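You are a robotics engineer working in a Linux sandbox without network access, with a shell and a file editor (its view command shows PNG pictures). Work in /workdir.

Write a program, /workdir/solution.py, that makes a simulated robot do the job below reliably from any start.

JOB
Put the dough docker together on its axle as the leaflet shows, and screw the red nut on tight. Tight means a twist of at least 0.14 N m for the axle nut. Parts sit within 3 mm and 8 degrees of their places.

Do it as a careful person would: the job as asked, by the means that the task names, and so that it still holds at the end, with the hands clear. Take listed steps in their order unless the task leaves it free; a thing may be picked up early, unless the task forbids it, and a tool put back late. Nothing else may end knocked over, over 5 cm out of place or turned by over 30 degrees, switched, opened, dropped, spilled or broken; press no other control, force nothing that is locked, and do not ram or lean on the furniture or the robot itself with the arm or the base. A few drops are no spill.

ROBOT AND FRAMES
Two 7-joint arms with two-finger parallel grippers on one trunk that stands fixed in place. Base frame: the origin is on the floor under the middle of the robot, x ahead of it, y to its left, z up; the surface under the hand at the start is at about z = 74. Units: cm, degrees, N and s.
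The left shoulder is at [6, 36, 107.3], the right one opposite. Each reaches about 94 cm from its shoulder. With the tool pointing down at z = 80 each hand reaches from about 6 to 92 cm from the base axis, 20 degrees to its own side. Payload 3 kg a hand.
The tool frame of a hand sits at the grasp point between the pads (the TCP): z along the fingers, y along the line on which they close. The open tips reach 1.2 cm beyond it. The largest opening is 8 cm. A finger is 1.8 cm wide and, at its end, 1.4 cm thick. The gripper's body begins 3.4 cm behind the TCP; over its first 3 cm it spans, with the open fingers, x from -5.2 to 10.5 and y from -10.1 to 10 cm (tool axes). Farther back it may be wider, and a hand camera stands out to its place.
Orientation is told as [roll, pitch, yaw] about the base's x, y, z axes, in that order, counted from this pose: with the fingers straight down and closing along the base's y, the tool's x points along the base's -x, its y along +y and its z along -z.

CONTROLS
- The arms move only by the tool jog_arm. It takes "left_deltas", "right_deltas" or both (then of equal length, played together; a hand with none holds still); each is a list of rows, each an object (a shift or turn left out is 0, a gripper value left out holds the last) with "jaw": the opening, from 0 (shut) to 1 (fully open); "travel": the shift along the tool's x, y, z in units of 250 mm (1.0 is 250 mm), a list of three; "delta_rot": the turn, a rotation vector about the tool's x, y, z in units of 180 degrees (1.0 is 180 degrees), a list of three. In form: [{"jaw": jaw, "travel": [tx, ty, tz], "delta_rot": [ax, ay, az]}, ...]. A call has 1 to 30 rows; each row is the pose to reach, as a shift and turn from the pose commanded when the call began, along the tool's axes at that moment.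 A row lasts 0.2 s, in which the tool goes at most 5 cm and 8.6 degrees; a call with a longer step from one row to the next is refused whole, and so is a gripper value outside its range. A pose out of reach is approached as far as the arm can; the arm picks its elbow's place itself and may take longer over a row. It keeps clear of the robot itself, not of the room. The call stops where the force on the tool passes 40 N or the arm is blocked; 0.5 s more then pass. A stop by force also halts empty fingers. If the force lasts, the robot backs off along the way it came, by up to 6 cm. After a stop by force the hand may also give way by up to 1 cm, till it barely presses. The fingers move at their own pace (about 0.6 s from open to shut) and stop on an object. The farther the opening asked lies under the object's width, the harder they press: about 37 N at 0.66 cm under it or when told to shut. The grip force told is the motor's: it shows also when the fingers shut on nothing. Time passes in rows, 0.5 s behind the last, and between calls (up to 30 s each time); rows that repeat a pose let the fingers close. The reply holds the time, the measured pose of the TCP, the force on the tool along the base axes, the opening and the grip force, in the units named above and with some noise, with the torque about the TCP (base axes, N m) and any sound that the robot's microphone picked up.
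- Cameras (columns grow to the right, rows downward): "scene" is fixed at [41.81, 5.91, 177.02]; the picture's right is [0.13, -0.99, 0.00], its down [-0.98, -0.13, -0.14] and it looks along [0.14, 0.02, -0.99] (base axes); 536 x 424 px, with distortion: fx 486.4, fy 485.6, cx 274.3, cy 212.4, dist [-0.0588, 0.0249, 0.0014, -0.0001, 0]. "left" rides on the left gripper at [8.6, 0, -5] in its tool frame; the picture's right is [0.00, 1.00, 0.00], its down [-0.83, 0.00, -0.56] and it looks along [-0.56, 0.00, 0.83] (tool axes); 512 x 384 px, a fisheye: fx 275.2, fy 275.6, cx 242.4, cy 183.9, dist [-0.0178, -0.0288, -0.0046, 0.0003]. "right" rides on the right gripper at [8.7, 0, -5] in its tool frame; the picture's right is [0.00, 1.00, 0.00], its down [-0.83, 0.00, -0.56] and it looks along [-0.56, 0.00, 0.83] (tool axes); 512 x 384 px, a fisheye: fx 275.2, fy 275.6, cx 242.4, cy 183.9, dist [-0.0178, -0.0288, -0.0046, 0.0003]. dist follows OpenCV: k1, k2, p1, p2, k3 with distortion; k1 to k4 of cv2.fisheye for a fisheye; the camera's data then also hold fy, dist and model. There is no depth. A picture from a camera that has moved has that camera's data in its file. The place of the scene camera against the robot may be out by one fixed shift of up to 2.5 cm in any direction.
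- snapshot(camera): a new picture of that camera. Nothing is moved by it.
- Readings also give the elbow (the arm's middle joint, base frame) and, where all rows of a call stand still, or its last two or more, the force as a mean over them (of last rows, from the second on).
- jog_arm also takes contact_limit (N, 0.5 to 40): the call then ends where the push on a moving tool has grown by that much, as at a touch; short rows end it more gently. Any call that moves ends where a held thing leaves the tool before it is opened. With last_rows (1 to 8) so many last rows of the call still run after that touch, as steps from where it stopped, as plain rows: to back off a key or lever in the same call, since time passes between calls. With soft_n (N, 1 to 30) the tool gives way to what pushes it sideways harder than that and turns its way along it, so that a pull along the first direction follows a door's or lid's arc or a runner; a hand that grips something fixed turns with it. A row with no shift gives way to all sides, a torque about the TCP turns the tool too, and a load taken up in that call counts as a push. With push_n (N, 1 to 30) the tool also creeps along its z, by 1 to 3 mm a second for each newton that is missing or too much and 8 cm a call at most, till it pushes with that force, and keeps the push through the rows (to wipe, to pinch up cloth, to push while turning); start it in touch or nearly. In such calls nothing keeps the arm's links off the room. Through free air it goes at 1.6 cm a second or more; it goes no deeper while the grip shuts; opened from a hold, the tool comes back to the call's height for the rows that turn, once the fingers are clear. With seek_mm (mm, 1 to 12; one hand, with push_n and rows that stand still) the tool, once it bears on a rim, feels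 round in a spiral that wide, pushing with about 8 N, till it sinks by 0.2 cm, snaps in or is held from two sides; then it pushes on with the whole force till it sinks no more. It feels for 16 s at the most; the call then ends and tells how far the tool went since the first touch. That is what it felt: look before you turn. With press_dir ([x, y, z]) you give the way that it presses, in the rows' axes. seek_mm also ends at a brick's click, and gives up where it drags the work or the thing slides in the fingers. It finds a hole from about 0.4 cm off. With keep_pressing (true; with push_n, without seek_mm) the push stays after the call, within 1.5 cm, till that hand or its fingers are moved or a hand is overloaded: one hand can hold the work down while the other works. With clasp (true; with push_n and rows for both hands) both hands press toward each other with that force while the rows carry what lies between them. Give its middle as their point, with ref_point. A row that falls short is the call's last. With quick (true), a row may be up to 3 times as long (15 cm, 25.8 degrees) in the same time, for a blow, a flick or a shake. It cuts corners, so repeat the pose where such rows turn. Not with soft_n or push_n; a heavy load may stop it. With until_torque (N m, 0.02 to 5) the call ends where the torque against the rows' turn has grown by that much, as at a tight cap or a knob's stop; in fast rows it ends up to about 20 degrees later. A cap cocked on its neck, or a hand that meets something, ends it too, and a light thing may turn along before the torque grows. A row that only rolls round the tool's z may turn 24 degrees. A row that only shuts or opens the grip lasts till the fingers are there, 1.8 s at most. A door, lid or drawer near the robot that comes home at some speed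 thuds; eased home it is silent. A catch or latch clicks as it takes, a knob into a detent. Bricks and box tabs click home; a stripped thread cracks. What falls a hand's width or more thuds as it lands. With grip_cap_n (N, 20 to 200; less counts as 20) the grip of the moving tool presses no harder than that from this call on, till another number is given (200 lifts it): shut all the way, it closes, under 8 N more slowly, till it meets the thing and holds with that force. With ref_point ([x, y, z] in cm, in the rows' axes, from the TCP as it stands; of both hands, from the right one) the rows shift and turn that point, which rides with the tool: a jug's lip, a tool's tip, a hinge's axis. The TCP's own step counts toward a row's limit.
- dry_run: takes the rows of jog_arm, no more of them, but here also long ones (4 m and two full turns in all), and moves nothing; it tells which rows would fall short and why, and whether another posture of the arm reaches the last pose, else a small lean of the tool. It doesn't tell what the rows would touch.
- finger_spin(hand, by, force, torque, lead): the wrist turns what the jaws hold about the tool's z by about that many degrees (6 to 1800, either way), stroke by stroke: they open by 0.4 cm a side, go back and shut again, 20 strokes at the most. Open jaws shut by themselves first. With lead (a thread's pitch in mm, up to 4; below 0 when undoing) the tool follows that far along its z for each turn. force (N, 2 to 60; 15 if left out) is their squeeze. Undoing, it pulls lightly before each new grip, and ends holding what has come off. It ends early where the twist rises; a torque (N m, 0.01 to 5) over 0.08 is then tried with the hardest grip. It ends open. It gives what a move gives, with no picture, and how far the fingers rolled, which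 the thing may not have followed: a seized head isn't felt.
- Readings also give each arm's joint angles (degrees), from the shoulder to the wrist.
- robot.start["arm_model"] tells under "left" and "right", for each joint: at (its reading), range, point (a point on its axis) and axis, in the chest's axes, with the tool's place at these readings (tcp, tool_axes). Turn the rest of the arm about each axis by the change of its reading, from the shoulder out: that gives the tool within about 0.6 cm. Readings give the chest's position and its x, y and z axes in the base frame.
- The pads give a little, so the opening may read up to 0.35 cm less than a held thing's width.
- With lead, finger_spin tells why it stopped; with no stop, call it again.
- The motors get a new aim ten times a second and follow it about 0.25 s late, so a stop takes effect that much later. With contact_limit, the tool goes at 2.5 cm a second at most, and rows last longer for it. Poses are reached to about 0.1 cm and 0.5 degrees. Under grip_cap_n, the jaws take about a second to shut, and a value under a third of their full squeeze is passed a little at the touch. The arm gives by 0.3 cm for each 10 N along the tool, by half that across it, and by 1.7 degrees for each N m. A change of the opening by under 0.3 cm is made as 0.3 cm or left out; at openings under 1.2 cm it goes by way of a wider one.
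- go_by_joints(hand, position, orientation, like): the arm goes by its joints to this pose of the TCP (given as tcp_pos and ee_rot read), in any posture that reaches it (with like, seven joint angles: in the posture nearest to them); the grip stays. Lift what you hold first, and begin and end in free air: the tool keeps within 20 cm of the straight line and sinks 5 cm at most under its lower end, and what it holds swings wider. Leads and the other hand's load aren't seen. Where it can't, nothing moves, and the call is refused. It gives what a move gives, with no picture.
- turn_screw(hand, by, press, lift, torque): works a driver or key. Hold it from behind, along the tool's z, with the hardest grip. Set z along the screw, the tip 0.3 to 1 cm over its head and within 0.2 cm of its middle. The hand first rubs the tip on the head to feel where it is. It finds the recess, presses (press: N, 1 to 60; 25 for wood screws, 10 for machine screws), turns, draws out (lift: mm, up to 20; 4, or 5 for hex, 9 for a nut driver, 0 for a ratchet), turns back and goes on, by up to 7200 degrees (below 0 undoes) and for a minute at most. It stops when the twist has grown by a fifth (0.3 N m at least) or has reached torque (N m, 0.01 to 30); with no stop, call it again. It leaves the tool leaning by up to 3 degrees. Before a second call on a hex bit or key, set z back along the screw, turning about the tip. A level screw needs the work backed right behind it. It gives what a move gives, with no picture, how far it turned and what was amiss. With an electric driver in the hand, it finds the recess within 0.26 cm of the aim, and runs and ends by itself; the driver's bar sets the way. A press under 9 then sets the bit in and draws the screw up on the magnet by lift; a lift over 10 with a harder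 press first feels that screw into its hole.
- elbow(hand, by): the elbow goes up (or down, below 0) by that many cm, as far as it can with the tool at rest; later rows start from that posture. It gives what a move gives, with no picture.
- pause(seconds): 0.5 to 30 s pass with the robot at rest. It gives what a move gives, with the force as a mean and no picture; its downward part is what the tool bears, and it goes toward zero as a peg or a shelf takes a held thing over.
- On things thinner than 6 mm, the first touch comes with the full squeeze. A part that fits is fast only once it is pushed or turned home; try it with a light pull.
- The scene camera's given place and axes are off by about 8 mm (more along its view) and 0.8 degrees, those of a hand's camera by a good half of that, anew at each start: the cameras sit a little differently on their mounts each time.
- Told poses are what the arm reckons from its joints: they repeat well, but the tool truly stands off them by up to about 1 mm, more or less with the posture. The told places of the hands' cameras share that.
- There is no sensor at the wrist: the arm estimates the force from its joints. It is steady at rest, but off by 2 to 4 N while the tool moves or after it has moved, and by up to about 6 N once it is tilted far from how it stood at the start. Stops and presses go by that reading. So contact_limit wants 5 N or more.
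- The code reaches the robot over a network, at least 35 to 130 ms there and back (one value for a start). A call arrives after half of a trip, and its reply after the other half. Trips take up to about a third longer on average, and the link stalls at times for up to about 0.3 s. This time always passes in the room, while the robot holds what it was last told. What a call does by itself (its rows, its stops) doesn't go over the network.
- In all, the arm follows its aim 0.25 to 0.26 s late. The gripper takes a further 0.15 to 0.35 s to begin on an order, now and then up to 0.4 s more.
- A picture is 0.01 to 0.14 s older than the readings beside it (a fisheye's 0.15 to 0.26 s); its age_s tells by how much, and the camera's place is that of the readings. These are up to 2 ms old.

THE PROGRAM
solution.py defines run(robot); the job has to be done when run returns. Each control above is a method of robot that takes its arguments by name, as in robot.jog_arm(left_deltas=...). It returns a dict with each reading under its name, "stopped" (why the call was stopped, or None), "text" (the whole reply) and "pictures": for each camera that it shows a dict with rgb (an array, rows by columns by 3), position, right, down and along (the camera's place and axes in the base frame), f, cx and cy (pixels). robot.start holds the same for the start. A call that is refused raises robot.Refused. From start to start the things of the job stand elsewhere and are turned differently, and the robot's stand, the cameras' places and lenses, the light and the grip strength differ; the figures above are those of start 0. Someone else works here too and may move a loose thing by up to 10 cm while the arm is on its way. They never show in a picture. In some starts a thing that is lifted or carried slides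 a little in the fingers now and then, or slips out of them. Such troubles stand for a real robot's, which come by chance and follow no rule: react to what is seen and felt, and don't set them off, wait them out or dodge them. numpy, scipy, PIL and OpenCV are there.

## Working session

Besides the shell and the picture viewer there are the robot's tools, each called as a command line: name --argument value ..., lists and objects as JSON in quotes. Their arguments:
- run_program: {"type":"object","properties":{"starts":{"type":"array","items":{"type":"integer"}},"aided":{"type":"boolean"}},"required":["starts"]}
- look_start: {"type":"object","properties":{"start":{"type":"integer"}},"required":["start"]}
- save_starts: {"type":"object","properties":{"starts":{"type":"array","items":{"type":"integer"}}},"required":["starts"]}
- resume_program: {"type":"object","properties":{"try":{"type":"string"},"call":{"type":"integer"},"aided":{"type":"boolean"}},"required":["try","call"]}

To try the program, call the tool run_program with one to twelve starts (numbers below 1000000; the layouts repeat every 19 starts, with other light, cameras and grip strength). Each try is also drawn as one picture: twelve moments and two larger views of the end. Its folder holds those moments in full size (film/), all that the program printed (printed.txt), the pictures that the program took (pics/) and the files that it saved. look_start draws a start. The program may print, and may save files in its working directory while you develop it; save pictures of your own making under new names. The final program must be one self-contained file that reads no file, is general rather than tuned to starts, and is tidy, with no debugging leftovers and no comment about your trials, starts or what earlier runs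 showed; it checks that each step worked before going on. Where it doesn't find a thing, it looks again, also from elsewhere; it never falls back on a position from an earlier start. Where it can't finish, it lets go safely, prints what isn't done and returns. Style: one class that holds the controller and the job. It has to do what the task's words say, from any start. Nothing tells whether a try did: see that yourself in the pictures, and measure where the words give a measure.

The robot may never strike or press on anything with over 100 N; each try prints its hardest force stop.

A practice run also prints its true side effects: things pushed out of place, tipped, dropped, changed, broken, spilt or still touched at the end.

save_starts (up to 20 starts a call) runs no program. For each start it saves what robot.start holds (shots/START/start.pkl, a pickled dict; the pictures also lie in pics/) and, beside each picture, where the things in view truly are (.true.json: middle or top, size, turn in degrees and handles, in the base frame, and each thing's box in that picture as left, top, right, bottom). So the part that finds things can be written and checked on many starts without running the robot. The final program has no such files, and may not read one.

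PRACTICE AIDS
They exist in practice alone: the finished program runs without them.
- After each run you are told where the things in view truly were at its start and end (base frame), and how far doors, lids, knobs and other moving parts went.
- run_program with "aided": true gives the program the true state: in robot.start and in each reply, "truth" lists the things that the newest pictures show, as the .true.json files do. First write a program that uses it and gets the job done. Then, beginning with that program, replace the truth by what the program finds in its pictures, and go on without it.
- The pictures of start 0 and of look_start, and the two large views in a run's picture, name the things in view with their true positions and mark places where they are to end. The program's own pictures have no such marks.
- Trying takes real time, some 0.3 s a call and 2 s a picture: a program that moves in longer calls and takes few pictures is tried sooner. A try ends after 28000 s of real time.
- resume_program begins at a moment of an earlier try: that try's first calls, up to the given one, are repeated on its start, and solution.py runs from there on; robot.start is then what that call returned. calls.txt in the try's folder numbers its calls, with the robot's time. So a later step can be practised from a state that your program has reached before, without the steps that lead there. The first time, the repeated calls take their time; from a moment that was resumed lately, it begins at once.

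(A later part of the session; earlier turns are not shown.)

```bash
cd /workdir && wc -l dev/main.py && sed -n 1,330p dev/main.py
```

```text
1088 dev/main.py
"""Assembles the dough docker on its axle and screws the red nut on tight.

Lengths are in cm and in the base frame. A hand pose is (x, y, z, yaw, tilt): the tilt turns the
hand about the line on which its fingers close, camera side up.
"""
from collections import namedtuple
from types import SimpleNamespace as Record

import cv2
import numpy as np
from scipy import ndimage
from scipy.optimize import least_squares
from scipy.spatial.transform import Rotation

# The job
ORDER = ['disc'] + ['wheel', 'spacer'] * 4 + ['wheel', 'disc', 'nut']
# Outer and body radius, height of the body's underside and top, bore radius, width in the fingers,
# mix of colours that shows it best, misfit allowed in a picture, and the leans at which it can rest.
Shape = namedtuple('Shape', 'radius body under height bore width channel misfit leans')
SHAPES = {
    'disc': Shape(1.65, 1.65, 0, 0.8, 0.45, 3.25, (1, 1, 1), .34, ()),
    'wheel': Shape(2.5, 1.48, 0, 1.2, 0.47, 4.75, (1, 1, 1), .5, ()),
    'spacer': Shape(0.9, 0.93, 0, 1.0, 0.45, 1.75, (-1, 1, 0), .25, (0, 90)),
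    'nut': Shape(1.35, 1.35, 0.55, 1.7, 0, 2.65, (1, -1, 0), .15, (0, 35, 90, 180)),
}
BOSS_RADIUS = 0.65
TABLE = 74.0
AXLE_FOOT, THREAD_FOOT, AXLE_TIP, NUT_TOP = TABLE + 2.55, TABLE + 14.1, TABLE + 15.4, TABLE + 16.0
AXLE_RADIUS, THREAD_RADIUS = 0.39, 0.3
OVER_AXLE = AXLE_TIP + 4  # height at which the hand carries a part over the tip
THREAD_PITCH_MM = 1.0
TIGHT_TORQUE = 0.22
# Blocks of the stand and frame: from and to (along the handle, from the axle), half width, height.
STAND_BLOCKS = [(-3.5, 16.6, 3.5, 2.2), (3.3, 5.2, 2.5, 6.2), (3.5, 16.1, 1.3, 9.6), (11.4, 13.9, 2.75, 9.3)]
LEAFLET_WIDTH, LEAFLET_DEPTH, LEAFLET_HEIGHT = 42.0, 19.3, 26.5
# Distances from the axle: to the walls, to the other kit's tall things, and as far as a part may stray.
WALL_BEHIND, WALL_BESIDE, OTHER_KIT, WORK_RADIUS = 40.0, 49.5, 55.0, 45.0

# The robot
SIDE = {'left': 1, 'right': -1}
UPPER_ARM, FOREARM, WRIST_OFFSET, WRIST_TO_TCP = 32.66, 39.27, 8.8, 20.7
PALM_DEPTH, TIP_LENGTH, TIP_HALF_WIDTH = 3.4, 1.2, 0.65
ON_TIP = AXLE_TIP + TIP_LENGTH + .25  # height of the hand when a held part rests on the axle's tip
CAMERA_IN_TOOL = np.array([8.6, 0, -5])
FINGER_ROW = 245
MOST_ROWS = 30
TILTS = np.arange(-35, 46, 5)
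EASY = 4  # the most that a grasp may cost and still count as easy
# Poses for the left hand; the right hand takes their mirror images.
PARK = (53, 35, 112, 0, 0)
SURVEY = [(52, 22, 102, 0, 18), (68, 14, 102, 0, 12), (74, 24, 102, 0, -5), (68, 26, 102, -80, 15)]

# The map of the table
CELL = 0.2
CORNER = np.array([20.0, -65.0])
GRID = np.stack(np.mgrid[:475, :650], -1) * CELL + CORNER


def at_height(xy, z):
    z = np.broadcast_to(z, np.shape(xy)[:-1])
    return np.concatenate([xy, z[..., None]], -1)


def length(vectors):
    return np.linalg.norm(vectors, axis=-1)


def unit(vectors):
    return vectors / length(vectors)[..., None]


def heading(degrees):
    return np.stack([np.cos(np.radians(degrees)), np.sin(np.radians(degrees))], -1)


def lattice(*axes):
    return np.stack(np.meshgrid(*axes, indexing='ij'), -1).reshape(-1, len(axes)).astype(float)


# ---------------------------------------------------------------- hand cameras

def make_view(hand, picture, mount):
    """A picture with its camera; mount is the camera's shift and turn from where it is told to be."""
    axes = np.column_stack([picture['right'], picture['down'], picture['along']])
    warmth = np.log(cv2.blur(np.float32(picture['rgb']), (5, 5)) + 8) @ [1, 0, -1]
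    mostly_table = np.s_[10:FINGER_ROW:8, 100:400:8]
    told = Record(hand=hand, rgb=picture['rgb'], lens=picture['dist'], told_eye=np.array(picture['position']),
                  told_axes=axes, focal=np.array([picture['f'], picture['fy']]),
                  middle=np.array([picture['cx'], picture['cy']]),
                  white=np.median(picture['rgb'][mostly_table], (0, 1)) + 1,
                  brown=ndimage.binary_dilation(warmth > np.percentile(warmth[mostly_table], 30) + .2, iterations=3))
    return remount(told, mount)


def remount(view, mount):
    view.eye = view.told_eye + view.told_axes @ mount[:3]
    view.axes = view.told_axes @ Rotation.from_rotvec(mount[3:]).as_matrix()
    return view


def lens_stretch(view, angle):
    return np.polyval([*view.lens[::-1], 1], np.minimum(angle, 1.2) ** 2)


def project(view, points):
    local = (points - view.eye) @ view.axes
    off_axis = np.hypot(local[..., :1], local[..., 1:2]) + 1e-9
    angle = np.arctan2(off_axis, local[..., 2:])
    return view.middle + view.focal * local[..., :2] / off_axis * angle * lens_stretch(view, angle)


def rays(view, pixels):
    flat = (pixels - view.middle) / view.focal
    angle = radius = np.hypot(flat[..., :1], flat[..., 1:]) + 1e-9
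    for _ in range(6):
        angle = radius / lens_stretch(view, angle)
    return np.concatenate([flat / radius * np.sin(angle), np.cos(angle)], -1) @ view.axes.T


def in_frame(view, pixels, margin=1):
    return ((pixels > margin).all(-1) & (pixels[..., 1] < FINGER_ROW - margin)
            & (length(pixels - view.middle) < 245 - margin))


def tint_at(view, pixels):
    """Log colour at a 2D array of pixels, relative to the table's usual colour."""
    colour = cv2.remap(np.float32(view.rgb), np.float32(pixels), None, cv2.INTER_LINEAR)
    return np.log((colour + 8) / np.float32(view.white + 8))


def from_above(view, z):
    """The picture redrawn on GRID as if all things lay at height z, and where it is valid."""
    pixels = project(view, at_height(GRID, z))
    return tint_at(view, pixels), in_frame(view, pixels) & (length(GRID - view.eye[:2]) < 1.6 * (view.eye[2] - z))


# ---------------------------------------------------------------- finding the parts

def ring_mean(image, inner, outer, weight=np.ones_like):
    x, y = np.mgrid[-16:17, -16:17] * CELL
    ring = np.clip(np.minimum(np.hypot(x, y) - inner, outer - np.hypot(x, y)) / CELL + .5, 0, 1)
    return cv2.filter2D(image, -1, np.float32(ring * weight(np.arctan2(y, x)) / ring.sum()))


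def colour_cues(tint):
    """How much each colour looks like a spacer, the nut or an end disc, from 0 to 1."""
    redness = tint @ np.float32([1, -2, 1])
    darkness = -tint.mean(-1) - 1.5 * abs(tint[..., 0] - tint[..., 2]) - abs(redness)
    return {'spacer': np.clip(-redness / .5, 0, 1), 'nut': np.clip(redness / .6, 0, 1),
            'disc': np.clip(darkness / .35, 0, 1)}


def likely_parts(view):
    """Spots of a part's colour and size, and rings of twelve pins."""
    tint, valid = from_above(view, TABLE + .7)
    nearest = ndimage.distance_transform_edt(~valid[::2, ::2], return_distances=False, return_indices=True)
    table = cv2.medianBlur(np.uint8(np.clip(tint[::2, ::2][tuple(nearest)] * 80 + 160.5, 0, 255)), 35)
    tint = (tint - (cv2.resize(np.float32(table), valid.shape[::-1]) - 160) / 80) * valid[..., None]
    scores = {}
    for kind, cue in colour_cues(tint).items():
        shape = SHAPES[kind]
        scores[kind] = ring_mean(cue, shape.bore - .1, shape.body) - ring_mean(cue, shape.body + .4, shape.body + 1)
    light = tint.mean(-1)
    pins = (ring_mean(light, 1.7, 2.4, lambda angle: np.cos(12 * angle))
            + 1j * ring_mean(light, 1.7, 2.4, lambda angle: np.sin(12 * angle)))
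    variance = ring_mean(light ** 2, 1.7, 2.4) - ring_mean(light, 1.7, 2.4) ** 2
    scores['wheel'] = 1.8 * abs(pins) / np.sqrt(abs(variance) + .001)
    return [Record(kind=kind, foot=at_height(GRID[i, j], TABLE), spin=np.angle(pins[i, j]) / 12)
            for kind, score in scores.items()
            for i, j in np.argwhere(valid & (score > .55) & (score == ndimage.maximum_filter(score, 11)))]


def part_layers(shape, origin, slope, blur, spin, scale):
    """Soft masks of a part's surfaces for rays that pass origin + slope * height (x + iy, from its foot)."""
    def inside(depth):
        return .5 + .5 * np.tanh(depth / blur)

    top, bottom = origin + slope * (shape.height - .04), origin + slope * (shape.under + .04)
    share = (top.conj() * (top - bottom)).real / (abs(top - bottom) ** 2 + 1e-9)
    face = inside(shape.body * scale - abs(top))
    whole = inside(shape.body * scale - abs(top + (bottom - top) * np.clip(share, 0, 1)))
    ground = 1 - whole
    layers = [face, whole - face, ground, ground * origin.real, ground * origin.imag]
    if sum(shape.channel):
        shadow = np.exp(-np.maximum(abs(origin) - shape.body, 0) / .6)
        layers.append(ground * shadow)
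    if shape.bore:
        mouth = inside(shape.bore - abs(top))
        layers += [mouth, mouth * inside(shape.bore - abs(bottom))]
    if shape.radius > shape.body:
        level = origin + slope * shape.height / 2
        off_pin = abs(level) * abs((np.angle(level) - spin + np.pi / 12) % (np.pi / 6) - np.pi / 12)
        crown = inside(shape.radius - abs(level)) * inside(abs(level) - shape.body) * (1 - face)
        layers += [crown, crown * inside(.24 - .12 * (abs(level) - shape.body) - off_pin)]
    return np.column_stack(layers)


def match_shape(view, guess, margin, least_blur, sizing):
    """Matches the part's shape to the picture; None if it is not wholly in view."""
    shape = SHAPES[guess.kind]
    middle = guess.foot + [0, 0, shape.height / 2]
    pixel_size = length(middle - view.eye) / view.focal[0]
    span = int(1.3 * (shape.radius + .9) / pixel_size)
    steps = np.arange(-span, span + 1, 1 + span // 48)
    pixels = lattice(steps, steps) + project(view, middle).round()
    ray = rays(view, pixels)
    slope = (ray[:, 0] + 1j * ray[:, 1]) / ray[:, 2]
    origin = complex(*(view.eye - guess.foot)[:2]) + slope * (guess.foot[2] - view.eye[2])
    passes = np.minimum(abs(origin + slope * shape.under), abs(origin + slope * shape.height))
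    near = passes < shape.radius + margin + 2 * pixel_size
    between_fingers = (abs(pixels - [view.middle[0], FINGER_ROW]) < [38, 70]).all(-1)
    used = near & (in_frame(view, pixels) | between_fingers)
    in_view = used.sum() > .8 * near.sum()
    if guess.kind != 'nut':
        used[used] = ~view.brown[tuple(pixels[used, ::-1].astype(int).T)]
    if not in_view or used.sum() < max(.45 * near.sum(), 30):
        return None
    seen = view.rgb[tuple(pixels[used, ::-1].astype(int).T)] @ (shape.channel / view.white)

    def errors(x):
        layers = part_layers(shape, origin[used] - complex(*x[:2]), slope[used], max(1.4 * pixel_size, least_blur),
                             guess.spin + x[2], 1 + sizing * x[3])
        shades = np.linalg.solve(layers.T @ layers + 1e-3 * np.eye(layers.shape[1]), layers.T @ seen)
        return np.r_[(layers @ shades - seen) / (seen.std() + 1e-6), x[2:]]

    best = least_squares(errors, np.zeros(4), method='lm', xtol=1e-2, ftol=1e-3, max_nfev=60)
    foot = guess.foot + [*best.x[:2], 0]
    return Record(kind=guess.kind, foot=foot, spin=guess.spin + best.x[2], lean=0, toward=0, view=view,
                  pixel=project(view, foot + [0, 0, .7 * shape.height]),
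                  misfit=best.fun.std(), oversize=best.x[3])


def fit_part(view, guess):
    """The part's exact place; it is sure if it matches one that lies flat and free. None if it is no such part."""
    rough = match_shape(view, guess, .6, .2, False)
    part = rough and match_shape(view, rough, .3, 0, True)
    if not part or part.misfit > .7 or not -.4 < part.oversize < .3:
        return None
    part.sharp = part.misfit < SHAPES[part.kind].misfit
    part.sure = part.sharp and -.05 < part.oversize < .06
    if not part.sure:
        part.foot, part.spin = guess.foot, guess.spin
    return part


def sightings(view, expected=()):
    """The parts that a picture shows; it is searched all over, and closely where parts are expected."""
    seen = [part for part in (fit_part(view, guess) for guess in likely_parts(view)) if part]
    for guess in expected:
        if not any(length(part.foot - guess.foot) < 1 for part in seen):
            part = fit_part(view, guess)
            if part and part.sure and length(part.foot - guess.foot) < 1:
                seen.append(part)
    return seen


def find_lie(views, part):
    """Enters where and how a spacer or nut rests, if its outlines in several pictures agree on that."""
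    shape, ways, outlines = SHAPES[part.kind], heading(np.arange(0, 360, 15)), []
    for view in views:
        pixels = np.stack(np.mgrid[-45:45:.5, -45:45:.5], -1) + project(view, part.foot + [0, 0, .8])
        blobs = ndimage.label(colour_cues(tint_at(view, pixels))[part.kind] > .5)[0]
        blob = blobs == np.bincount(blobs[70:110, 70:110].ravel(), minlength=2)[1:].argmax() + 1
        if blob.any():
            outlines.append((view, (pixels[blob] @ ways.T).max(0)))
    if len(outlines) < 2:
        return
    rings = np.concatenate([at_height(radius * ways, z - (shape.under + shape.height) / 2) for radius, z in
                            [(shape.radius, shape.under), (shape.radius, shape.height), (BOSS_RADIUS, 0)]])
    fits = []
    for lean, toward in lattice(shape.leans, range(0, 360, 10)):
        body = Rotation.from_euler('yz', [lean, toward], degrees=True).apply(rings)
        body += part.foot - [0, 0, body[:, 2].min()]

        def errors(x):
            return np.ravel([(project(view, body + [*x[:2], 0]) @ ways.T).max(0) + np.tanh(x[2]) - outline
                             for view, outline in outlines])

        fit = least_squares(errors, np.zeros(3), method='lm', xtol=1e-2, ftol=1e-2)
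        fits.append((np.sqrt(np.mean(fit.fun ** 2)), lean, toward, *fit.x[:2]))
    misfit, lean, toward, *shift = min(fits)
    if misfit < 1.5:
        part.foot, part.lean, part.toward, part.sure = part.foot + [*shift, 0], lean, toward, lean == 0


def calibrate(seen, mount):
    """The camera mount with which all sightings of each part agree best. Moves the sightings to suit."""
    seen = sorted(seen, key=lambda part: length(part.foot - part.view.eye))
    for gate in (1.8, .5):
        groups = []
        for part in seen:
            same = [group for group in groups
                    if group[0].kind == part.kind and length(group[0].foot - part.foot) < gate]
            if same:
                same[0].append(part)
            else:
                groups.append([part])
        groups = [group for group in groups if len(group) > 1]
        if len(groups) < 3:
            break

        def errors(x):
            for view in {id(part.view): part.view for part in seen}.values():
                remount(view, x[:6])
            misses = [project(part.view, at_height(xy, TABLE + .7 * SHAPES[part.kind].height)) - part.pixel
                      for xy, group in zip(x[6:].reshape(-1, 2), groups) for part in group]
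            return np.r_[np.ravel(misses), x[:3] / 2, x[3:6] / .04]

        first = np.r_[mount, np.ravel([group[0].foot[:2] for group in groups])]
        mount = least_squares(errors, first, loss='soft_l1', f_scale=.3, x_scale='jac', ftol=1e-4).x[:6]
        for part in seen:
            ray, eye = rays(remount(part.view, mount), part.pixel), part.view.eye
            part.foot[:2] = (eye + ray * (TABLE + .7 * SHAPES[part.kind].height - eye[2]) / ray[2])[:2]
    return mount


# ---------------------------------------------------------------- finding the fixed things

def agreed_map(views, z, cue):
    """A map of cue(tint) at height z that most of the views bear out."""
    layers = []
    for view in views:
        tint, valid = from_above(view, z)
        layers.append(np.where(ndimage.binary_erosion(valid, iterations=4), cue(tint), np.inf))
    layers = np.sort(layers, 0)
    count = np.isfinite(layers).sum(0)
    return np.float32(np.where(count > 1, np.take_along_axis(layers, count[None] // 3, 0)[0], 0))


def best_box(image, size, margin, angles):
```

```bash
cd /workdir && sed -n 330,720p dev/main.py
```

```text
def best_box(image, size, margin, angles):
    """Score, middle and turn of the box (its size along y and x when unturned) that stands out most."""
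    inner = np.round(np.array(size) / CELL / 2).astype(int) * 2 + 1
    outer = inner + 2 * round(margin / CELL)
    found = []
    for angle in angles:
        turn = cv2.getRotationMatrix2D((image.shape[1] / 2, image.shape[0] / 2), -float(angle), 1)
        turned = cv2.warpAffine(image, turn, image.shape[::-1])
        inside, all_round = (cv2.boxFilter(turned, -1, box.tolist(), normalize=False) for box in (inner, outer))
        _, score, _, place = cv2.minMaxLoc(2 * inside - all_round)
        middle = (cv2.invertAffineTransform(turn) @ [*place, 1])[::-1] * CELL + CORNER
        found.append((score / inner.prod(), middle, angle))
    return max(found, key=lambda box: box[0])


def find_stand(views):
    """The axle's rough place and the way the handle points, from the wooden base and handle."""
    def wood(tint):
        return np.clip((tint[..., 0] - tint[..., 2]) / .2, 0, 1)

    start, end, half_width, height = STAND_BLOCKS[0]
    base, size = agreed_map(views, TABLE + height, wood), (end - start, 2 * half_width)
    angle = best_box(base, size, 2, range(0, 180, 4))[2]
    score, middle, angle = best_box(base, size, 2, range(angle - 3, angle + 4))
    if score < .5:
        return None
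    handle = agreed_map(views, TABLE + 8.5, lambda tint: wood(tint) * np.clip(1 + tint[..., 0] / .3, 0, 1))
    way = max((heading(angle + 90), heading(angle - 90)),
              key=lambda way: handle[length(GRID - middle - 5 * way) < 4].sum())
    return middle - way * (start + end) / 2, way


def find_leaflet(views, axle):
    """The leaflet as a sloping solid, from the straight foot of its bright face behind the stand."""
    def brightens(tint):
        return np.clip((np.roll(tint, -3, 0) - np.roll(tint, 1, 0)).mean(-1) / .2, 0, 1)

    behind = (abs(GRID - axle - [22, 0]) < [13, 45]).all(-1)
    edges = agreed_map(views, TABLE + .5, brightens) * behind
    score, middle, angle = best_box(edges, (LEAFLET_WIDTH, .6), .4, range(-20, 21))
    if score < .2:
        return []
    return [solid(middle + heading(angle) * LEAFLET_DEPTH / 2, TABLE + LEAFLET_HEIGHT / 2 + .5, way=heading(angle),
                  half=(LEAFLET_DEPTH / 2, LEAFLET_WIDTH / 2 + .5), rise=LEAFLET_HEIGHT / LEAFLET_DEPTH)]


def find_clutter(views):
    """Map cells with an outline of anything that stands on the table."""
    def contrast(tint):
        return length(cv2.morphologyEx(tint, cv2.MORPH_GRADIENT, np.ones((4, 4))))

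    return ndimage.binary_opening(agreed_map(views, TABLE + .8, contrast) > .4)


def find_axle(views, axle, stack_top):
    """The place near the rough one where all views show both side edges of the shaft, and none just outside them."""
    heights = np.linspace(max(stack_top + .3, AXLE_TIP - 11), AXLE_TIP - .2, 40)[:, None]
    offsets, radii = np.arange(-200, 201) / 100, np.where(heights < THREAD_FOOT, AXLE_RADIUS, THREAD_RADIUS)
    shifts, score = lattice(offsets[100:-100], offsets[100:-100]), 0
    for view in views:
        across = unit(axle - view.eye[:2])[::-1] * [-1, 1]

        def edge(aside):
            strip = at_height(axle + (offsets + aside)[..., None] * across, heights)
            change = length(ndimage.gaussian_filter(tint_at(view, project(view, strip)), (1.5, 4, 0), order=(0, 1, 0)))
            return change / (change + .005)

        fit = edge(radii) * edge(-radii) * (1 - (edge(radii + .15) + edge(-radii - .15)) / 2)
        score += np.interp(shifts @ across, offsets, fit.mean(0))
    return axle + shifts[score.argmax()]


# ---------------------------------------------------------------- room for the hand

def solid(middle, top, radius=0.0, half=(0, 0), way=(1, 0), rise=0.0):
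    """An upright rounded box that stands on the table; its top may rise along its way."""
    return Record(middle=np.array(middle[:2]), top=top, radius=radius, half=half, way=np.array(way), rise=rise)


def distance_to(solids, points):
    nearest = np.full(points.shape[:-1], np.inf)
    for box in solids:
        offset = points[..., :2] - box.middle
        along, across = offset @ box.way, offset @ [-box.way[1], box.way[0]]
        within = np.clip(along, -box.half[0], box.half[0])
        beside = np.hypot(along - within, np.maximum(abs(across) - box.half[1], 0)) - box.radius
        above = (points[..., 2] - box.top - box.rise * within) / np.hypot(1, box.rise)
        nearest = np.minimum(nearest, np.hypot(np.maximum(beside, 0), np.maximum(above, 0)))
    return nearest


def tool_axes(yaw, tilt, roll=0.0):
    angles = np.stack(np.broadcast_arrays(roll, tilt, yaw), -1)
    return Rotation.from_euler('xyz', angles, degrees=True).as_matrix() * [-1, 1, -1]


def hand_outline(opening):
    """Points on the fingers, palm, cable plug, camera and flange, in the tool frame."""
    fingers = np.r_[lattice([-.9, 0, .9], opening / 2 + np.array([0, .7, 1.4]), [TIP_LENGTH, 0]),
                    lattice([-1.1, 1.1], opening / 2 + np.array([0, 1.3, 2.6]), [-1.8])]
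    across = np.linspace(-10.4, 10.4, 22)
    camera = [(x, y, z) for x, z in [(3, -8), (4.5, -8), (6, -7.4), (7.5, -6), (9, -5), (10.3, -5.6), (11.2, -8)]
              for y in (-1.6, -.5, .5, 1.6)]
    flange = [at_height(radius * heading(np.arange(0, 360, 12)), z)
              for radius, z in [(4, -10.3), (5.3, -11.6), (5.3, -14)]]
    palm = np.r_[lattice(np.linspace(-2, 2, 5), across, [-PALM_DEPTH]), lattice([-2.6, 2.6], across, [-6, -8, -10])]
    plug = lattice([-3, -4.1, -5.2], [-2, -1, 0, 1, 2], [-4.5, -7])
    return np.concatenate([fingers, fingers * [1, -1, 1], palm, plug, camera, *flange])


def arm_posture(shoulder, poses):
    """Spare reach, wrist bend, wrist roll and the middles of the joints' housings for an elbow-up arm."""
    side, down = np.sign(shoulder[1]), tool_axes(poses[:, 3], poses[:, 4])[..., 2]
    head = poses[:, :3] - WRIST_TO_TCP * down
    back = shoulder - head
    wrist = head + WRIST_OFFSET * unit(back - down * (back * down).sum(-1, keepdims=True))
    span, out = length(wrist - shoulder), unit((wrist - shoulder) * [1, 1, 0])
    at_wrist = np.arccos(np.clip((FOREARM ** 2 + span ** 2 - UPPER_ARM ** 2) / (2 * FOREARM * span), -1, 1))
    pitch = np.arcsin((shoulder[2] - wrist[:, 2]) / span) + at_wrist
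    bend = np.degrees(np.arctan2(-down[:, 2], (down * out).sum(-1)) - pitch)
    roll = side * (poses[:, 3] - np.degrees(np.arctan2(out[:, 1], out[:, 0])))
    up_arm = np.sin(pitch)[:, None] * [0, 0, 1] - np.cos(pitch)[:, None] * out
    inward = side * unit(np.cross(up_arm, down))
    housings = np.stack([head] + [wrist + up * up_arm + aside * inward
                                  for up, aside in [(0, 0), (0, 7), (10, 6), (10, 0), (FOREARM, -6.5)]], 1)
    return UPPER_ARM + FOREARM - span, bend, roll, housings


def mirrored(hand, pose):
    return np.array(pose, float) * [1, SIDE[hand], 1, SIDE[hand], 1]


def grip_height(tilt):
    """Height of the TCP over a part's foot with which the fingertips just clear what it stands on."""
    return .25 + TIP_LENGTH * np.cos(np.radians(tilt)) + TIP_HALF_WIDTH * abs(np.sin(np.radians(tilt)))


def grips(part, upright):
    """Yaw, tilt, shift from the part's middle and cost of the ways to grip it."""
    shifts, tilts = ([0], [0]) if upright else (np.linspace(-1, 1, 5), TILTS)
    if part.kind != 'wheel':
        yaw, tilt, shift = lattice(range(-270, 241, 10), tilts, shifts).T
        return yaw, tilt, .9 * shift, 3 * abs(shift)
    # Upright pads centre a wheel on two pins each; a tilted pad is narrow and must meet a pin with its middle.
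    turn, tilt, shift = lattice(range(-255, 256, 30 if upright else 15), tilts, shifts).T
    pin_tips = SHAPES['wheel'].radius * np.sin(np.radians(turn[:, None] % 30 + np.arange(-60, 61, 30)))
    shift *= SHAPES['wheel'].radius / 2
    meets = abs(pin_tips - shift[:, None]).min(1) < .75 - abs(tilt) / 60
    return turn + np.degrees(part.spin) % 30, tilt, shift, np.where(meets, abs(shift) + 3 * (abs(tilt) > 30), np.inf)


def best_release(part, yaw, tilt):
    """For each grasp, the tilt at which to let the part go so that it stands best, and the cost of that."""
    lean, turn = np.radians(part.lean), np.radians(TILTS - tilt[:, None])
    ahead = np.sin(lean) * np.cos(np.radians(part.toward - yaw))[:, None]
    up = np.cos(lean) * np.cos(turn) - ahead * np.sin(turn)
    costs = np.degrees(np.arccos(np.clip(up if part.kind == 'nut' else abs(up), -1, 1))) / 8 + abs(TILTS) / 200
    return TILTS[costs.argmin(1)], costs.min(1)


def open_width(kind):
    return SHAPES[kind].width + 1.5


class DockerAssembly:
    """Moves the arms, keeps a map of the table and does the job."""

    def __init__(self, robot):
        self.robot = robot
        self.reading = robot.start
        self.pose, self.roll = {}, {}
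        for hand in SIDE:
            self.take_pose_from_reading(hand)
        self.shoulder = {hand: np.add(robot.start['chest position'], robot.start['arm_model'][hand]['point'][0])
                         for hand in SIDE}
        self.mount = {hand: np.zeros(6) for hand in SIDE}
        self.axle = {}
        self.failed = {hand: [] for hand in SIDE}
        self.parts, self.fixed = [], []
        self.clutter = np.zeros(GRID.shape[:2], bool)
        self.stack = None
        self.astray = None
        self.done = 0

    # ------------------------------------------------------------ moving

    def take_pose_from_reading(self, hand):
        x, y, z = self.reading[f'{hand}_tcp_pos']
        self.roll[hand], tilt, yaw = self.reading[f'{hand}_ee_rot']
        wound = SIDE[hand] * self.reading[f'{hand}_joint angles'][6]
        self.pose[hand] = np.array([x, y, z, yaw + 360 * round((wound - yaw) / 360), tilt])

    def jog(self, hand, rows, **options):
        self.reading = self.robot.jog_arm(**{f'{hand}_deltas': rows}, **options)
        return not self.reading['stopped']

    def move(self, hand, goal, step=4.5, **options):
        """Goes straight to a pose, shedding any roll; False if the hand was stopped or fell short."""
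        start = np.r_[self.pose[hand], self.roll[hand]]
        gap = np.r_[goal, 0] - start
        if length(gap) < .01:
            return True
        count = int(np.ceil(max(length(gap[:3]) / step, length(gap[3:]) / 7.5)))
        path, axes = np.linspace(start, start + gap, count + 1)[1:MOST_ROWS + 1], tool_axes(*start[3:])
        rows = [{'travel': ((pose - start)[:3] @ axes / 25).tolist(),
                 'delta_rot': (Rotation.from_matrix(axes.T @ tool_axes(*pose[3:])).as_rotvec() / np.pi).tolist()}
                for pose in path]
        went = self.jog(hand, rows, **options)
        self.take_pose_from_reading(hand)
        miss = np.r_[self.pose[hand], self.roll[hand]] - path[-1]
        if not went or length(miss[:3]) > 1 or length(miss[3:]) > 3:
            return False
        if length(miss[:3]) < .2 and length(miss[3:5]) < .8:
            self.pose[hand], self.roll[hand] = path[-1, :5], path[-1, 5]
        return count <= MOST_ROWS or self.move(hand, goal, step, **options)

    def move_to_height(self, hand, z, **options):
        return self.move(hand, np.r_[self.pose[hand][:2], z, self.pose[hand][3:]], **options)

    def lower(self, hand, z, limit=8):
        """Goes down gently to z or to a touch; returns how far above z it ends."""
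        if self.pose[hand][2] < z + 2 or self.move_to_height(hand, z + 2, step=.8, contact_limit=limit):
            self.move_to_height(hand, z, step=.2, contact_limit=limit)
        return self.pose[hand][2] - z

    def set_fingers(self, hand, opening):
        self.jog(hand, [{'jaw': min(opening / 8, 1)}])
        if self.reading['stopped']:
            self.take_pose_from_reading(hand)

    def width(self, hand):
        return self.reading[f'{hand}_grip_width']

    def holds(self, hand):
        return self.width(hand) > .6 and self.reading[f'{hand}_grip_force'] > 8

    def holds_well(self, hand, kind):
        return self.holds(hand) and abs(self.width(hand) - SHAPES[kind].width) < .25

    def straighten(self, hand):
        """Brings the elbow back over the line from shoulder to hand, from which every turn makes it drift."""
        joints, pose = self.reading[f'{hand}_joint angles'], self.pose[hand]
        if abs(joints[2]) > 8 + abs(pose[4]) / 2:
            roll = arm_posture(self.shoulder[hand], pose[None])[2][0]
            like = np.array([roll - SIDE[hand] * pose[3], joints[1], 0, joints[3], 0, joints[5], roll])
            orientation = [0, float(pose[4]), float((pose[3] + 180) % 360 - 180)]
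            try:
                self.reading = self.robot.go_by_joints(hand=hand, position=pose[:3].tolist(), orientation=orientation,
                                                       like=like.tolist())
            except self.robot.Refused:
                self.reading = self.robot.elbow(hand=hand, by=10)
            self.take_pose_from_reading(hand)
        return not self.reading['stopped']

    def cross(self, hand, goal, lowest):
        """Goes over to the goal's place and turn, as low as all that is in the way allows."""
        path, worth = np.linspace(self.pose[hand], goal, 25), {}
        for z in np.arange(lowest, max(lowest, 104) + .1, 1.5):
            path[:, 2] = z
            room = min(self.clearance(hand, path, 8).min(), self.room_at(path[:, :3]).min() - 2.5, 2.5)
            overreach = max(.3 - arm_posture(self.shoulder[hand], path)[0].min(), 0)
            worth[z] = room - 5 * overreach - z / 20
            if room == 2.5:
                break
        z = max(worth, key=worth.get)
        return self.move_to_height(hand, z) and self.move(hand, np.r_[goal[:2], z, goal[3:]]) and self.straighten(hand)

    def travel(self, hand, goal):
        """Goes to a pose; larger turns are made where the arm has room and reach to spare."""
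        start, shoulder = self.pose[hand], self.shoulder[hand][:2]
        shift, turn = length((goal - start)[:2]), length((goal - start)[3:])
        legs = [(goal, max(start[2], goal[2]))] if shift > 1.5 or turn > 10 else []
        if shift > 12 or turn > 25:
            midway = (start + goal)[:2] / 2 - shoulder
            inward = np.clip(-SIDE[hand] * np.degrees(np.arctan2(midway[1], midway[0])), 18, 45)
            midway = shoulder + np.clip(length(midway), 52, 66) * heading(-SIDE[hand] * inward)
            legs = [(np.r_[midway, start[2:4], 0], start[2]), (np.r_[midway, goal[2:4], 0], min(start[2], goal[2])),
                    (goal, min(goal[2], max(start[2], 100)))]
        return all(self.cross(hand, *leg) for leg in legs) and self.move(hand, goal)

    def park(self, hand):
        pose = mirrored(hand, PARK)
        return length(self.pose[hand] - pose) < 2 or self.travel(hand, pose) or self.travel(hand, pose)

    def make_way_for(self, hand):
        if not self.park('right' if hand == 'left' else 'left'):
            raise RuntimeError('an arm is stuck')

    # ------------------------------------------------------------ looking

    def look(self, hand):
        self.reading = self.robot.pause(seconds=.5)
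        return make_view(hand, self.robot.snapshot(camera=hand)['pictures'][hand], self.mount[hand])

    def look_from(self, hand, poses):
        return [self.look(hand) for pose in poses if self.travel(hand, pose)]

    def find_furniture(self, views):
        """Looks over the table, from elsewhere too if need be; returns the stand's axle and way, and the leaflet."""
        for shift in ([0, 0, 0, 0, 0], [-8, -6, 3, 20, 0], [-4, 4, 5, -30, 0]):
            for hand in SIDE:
                self.set_fingers(hand, 8)
                views += self.look_from(hand, [mirrored(hand, np.add(pose, shift)) for pose in SURVEY])
                self.park(hand)
                self.recalibrate(hand, views)
            stand = find_stand(views)
            leaflet = stand and find_leaflet(views, stand[0])
            if leaflet:
                break
        if not stand:
            raise RuntimeError('the stand with the axle was not found')
        return *stand, leaflet

    def look_at_axle(self, hand, axle):
        """Pictures of the axle from four sides; none if the hand can't take them all."""
        poses = np.array([np.r_[axle, OVER_AXLE, SIDE[hand] * yaw, 0] for yaw in (0, -45, -90, -180)])
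        if arm_posture(self.shoulder[hand], poses)[0].min() < 2:
            return []
        self.make_way_for(hand)
        views = self.look_from(hand, poses)
        return views if len(views) == len(poses) else []

    def measure_axle(self, axle, views):
        """Each hand finds the axle with its own camera, so that its own errors cancel; returns the last result."""
        for hand in SIDE:
            close = self.look_at_axle(hand, axle)
            if close:
                views += close
                self.recalibrate(hand, views)
                axle = self.axle[hand] = find_axle(close, axle, AXLE_FOOT)
        if not self.axle:
            raise RuntimeError('no hand can get over the axle')
        return axle

    def check_axle(self):
        """Finds the bare end of the axle anew, since the frame is loose in its stand."""
        for hand in sorted(self.axle, key=lambda hand: self.pose[hand][2]):
            close = self.look_at_axle(hand, self.axle[hand])
            if close:
                self.axle[hand] = find_axle(close, self.axle[hand], self.seat_height())

    def survey(self):
        """Calibrates the cameras and maps the stand, the leaflet, the axle, the parts and all other things."""
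        views = []
        axle, way, leaflet = self.find_furniture(views)
        walls = [solid(axle + (WALL_BEHIND + 50, 0), 200, half=(50, 100)),
                 solid(axle + (0, WALL_BESIDE + 50), 200, half=(100, 50)),
                 solid(axle - (0, OTHER_KIT + 50), TABLE + 22, half=(100, 50))]
        self.fixed = [solid(axle, AXLE_TIP, 1)] + leaflet + walls
        axle = self.measure_axle(axle, views)
        self.stack = solid(axle, AXLE_FOOT, SHAPES['wheel'].radius)
        blocks = [solid(axle + way * (start + end) / 2, TABLE + height, half=((end - start) / 2, half_width), way=way)
                  for start, end, half_width, height in STAND_BLOCKS]
        self.fixed = [solid(axle, AXLE_TIP, AXLE_RADIUS), self.stack] + blocks + leaflet + walls
        for view in views:
            self.update_parts(view, sightings(view))
        floor = at_height(GRID, TABLE)
        self.clutter = find_clutter(views) & (distance_to(blocks, floor) > 8) & (distance_to(leaflet, floor) > 3)
        self.unclutter()

    def recalibrate(self, hand, views):
        """The parts' sizes can only be judged with a mount that is about right, so it takes two rounds."""
        own = [view for view in views if view.hand == hand]
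        for sized in (False, True):
            seen = [part for view in own for part in sightings(view) if (part.sure if sized else part.sharp)]
            self.mount[hand] = calibrate(seen, self.mount[hand])
            for view in own:
                remount(view, self.mount[hand])

    def hidden(self, eyes, points, margin):
        """Whether a fixed thing comes within margin of each line of sight."""
        sight_lines = np.linspace(points, eyes, 60)
        return distance_to(self.fixed, sight_lines).min(0) <= margin

    def believable(self, part):
        """Doubtful sightings count only for a kind that has gone astray; dark clutter can pass for a disc."""
        in_the_open = self.to_clutter(part.foot) > 1.5
        return (length(part.foot[:2] - self.stack.middle) < WORK_RADIUS
                and not self.hidden(part.view.eye, part.foot + [0, 0, .8], 0 if part.sure else .4)
                and (part.sure or part.kind == self.astray) and (in_the_open or part.sure and part.kind != 'disc'))

    def update_parts(self, view, seen):
        """Enters what a picture shows in the map, and strikes out parts that are plainly gone."""
        seen = [part for part in seen if self.believable(part)]
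        kept = []
        for old in self.parts:
            radius = SHAPES[old.kind].radius
            if any(length(new.foot - old.foot) < radius for new in seen):
                continue
            in_plain_view = (in_frame(view, project(view, old.foot), 300 * (radius + 1) / length(old.foot - view.eye))
                             and not self.hidden(view.eye, old.foot, radius))
```

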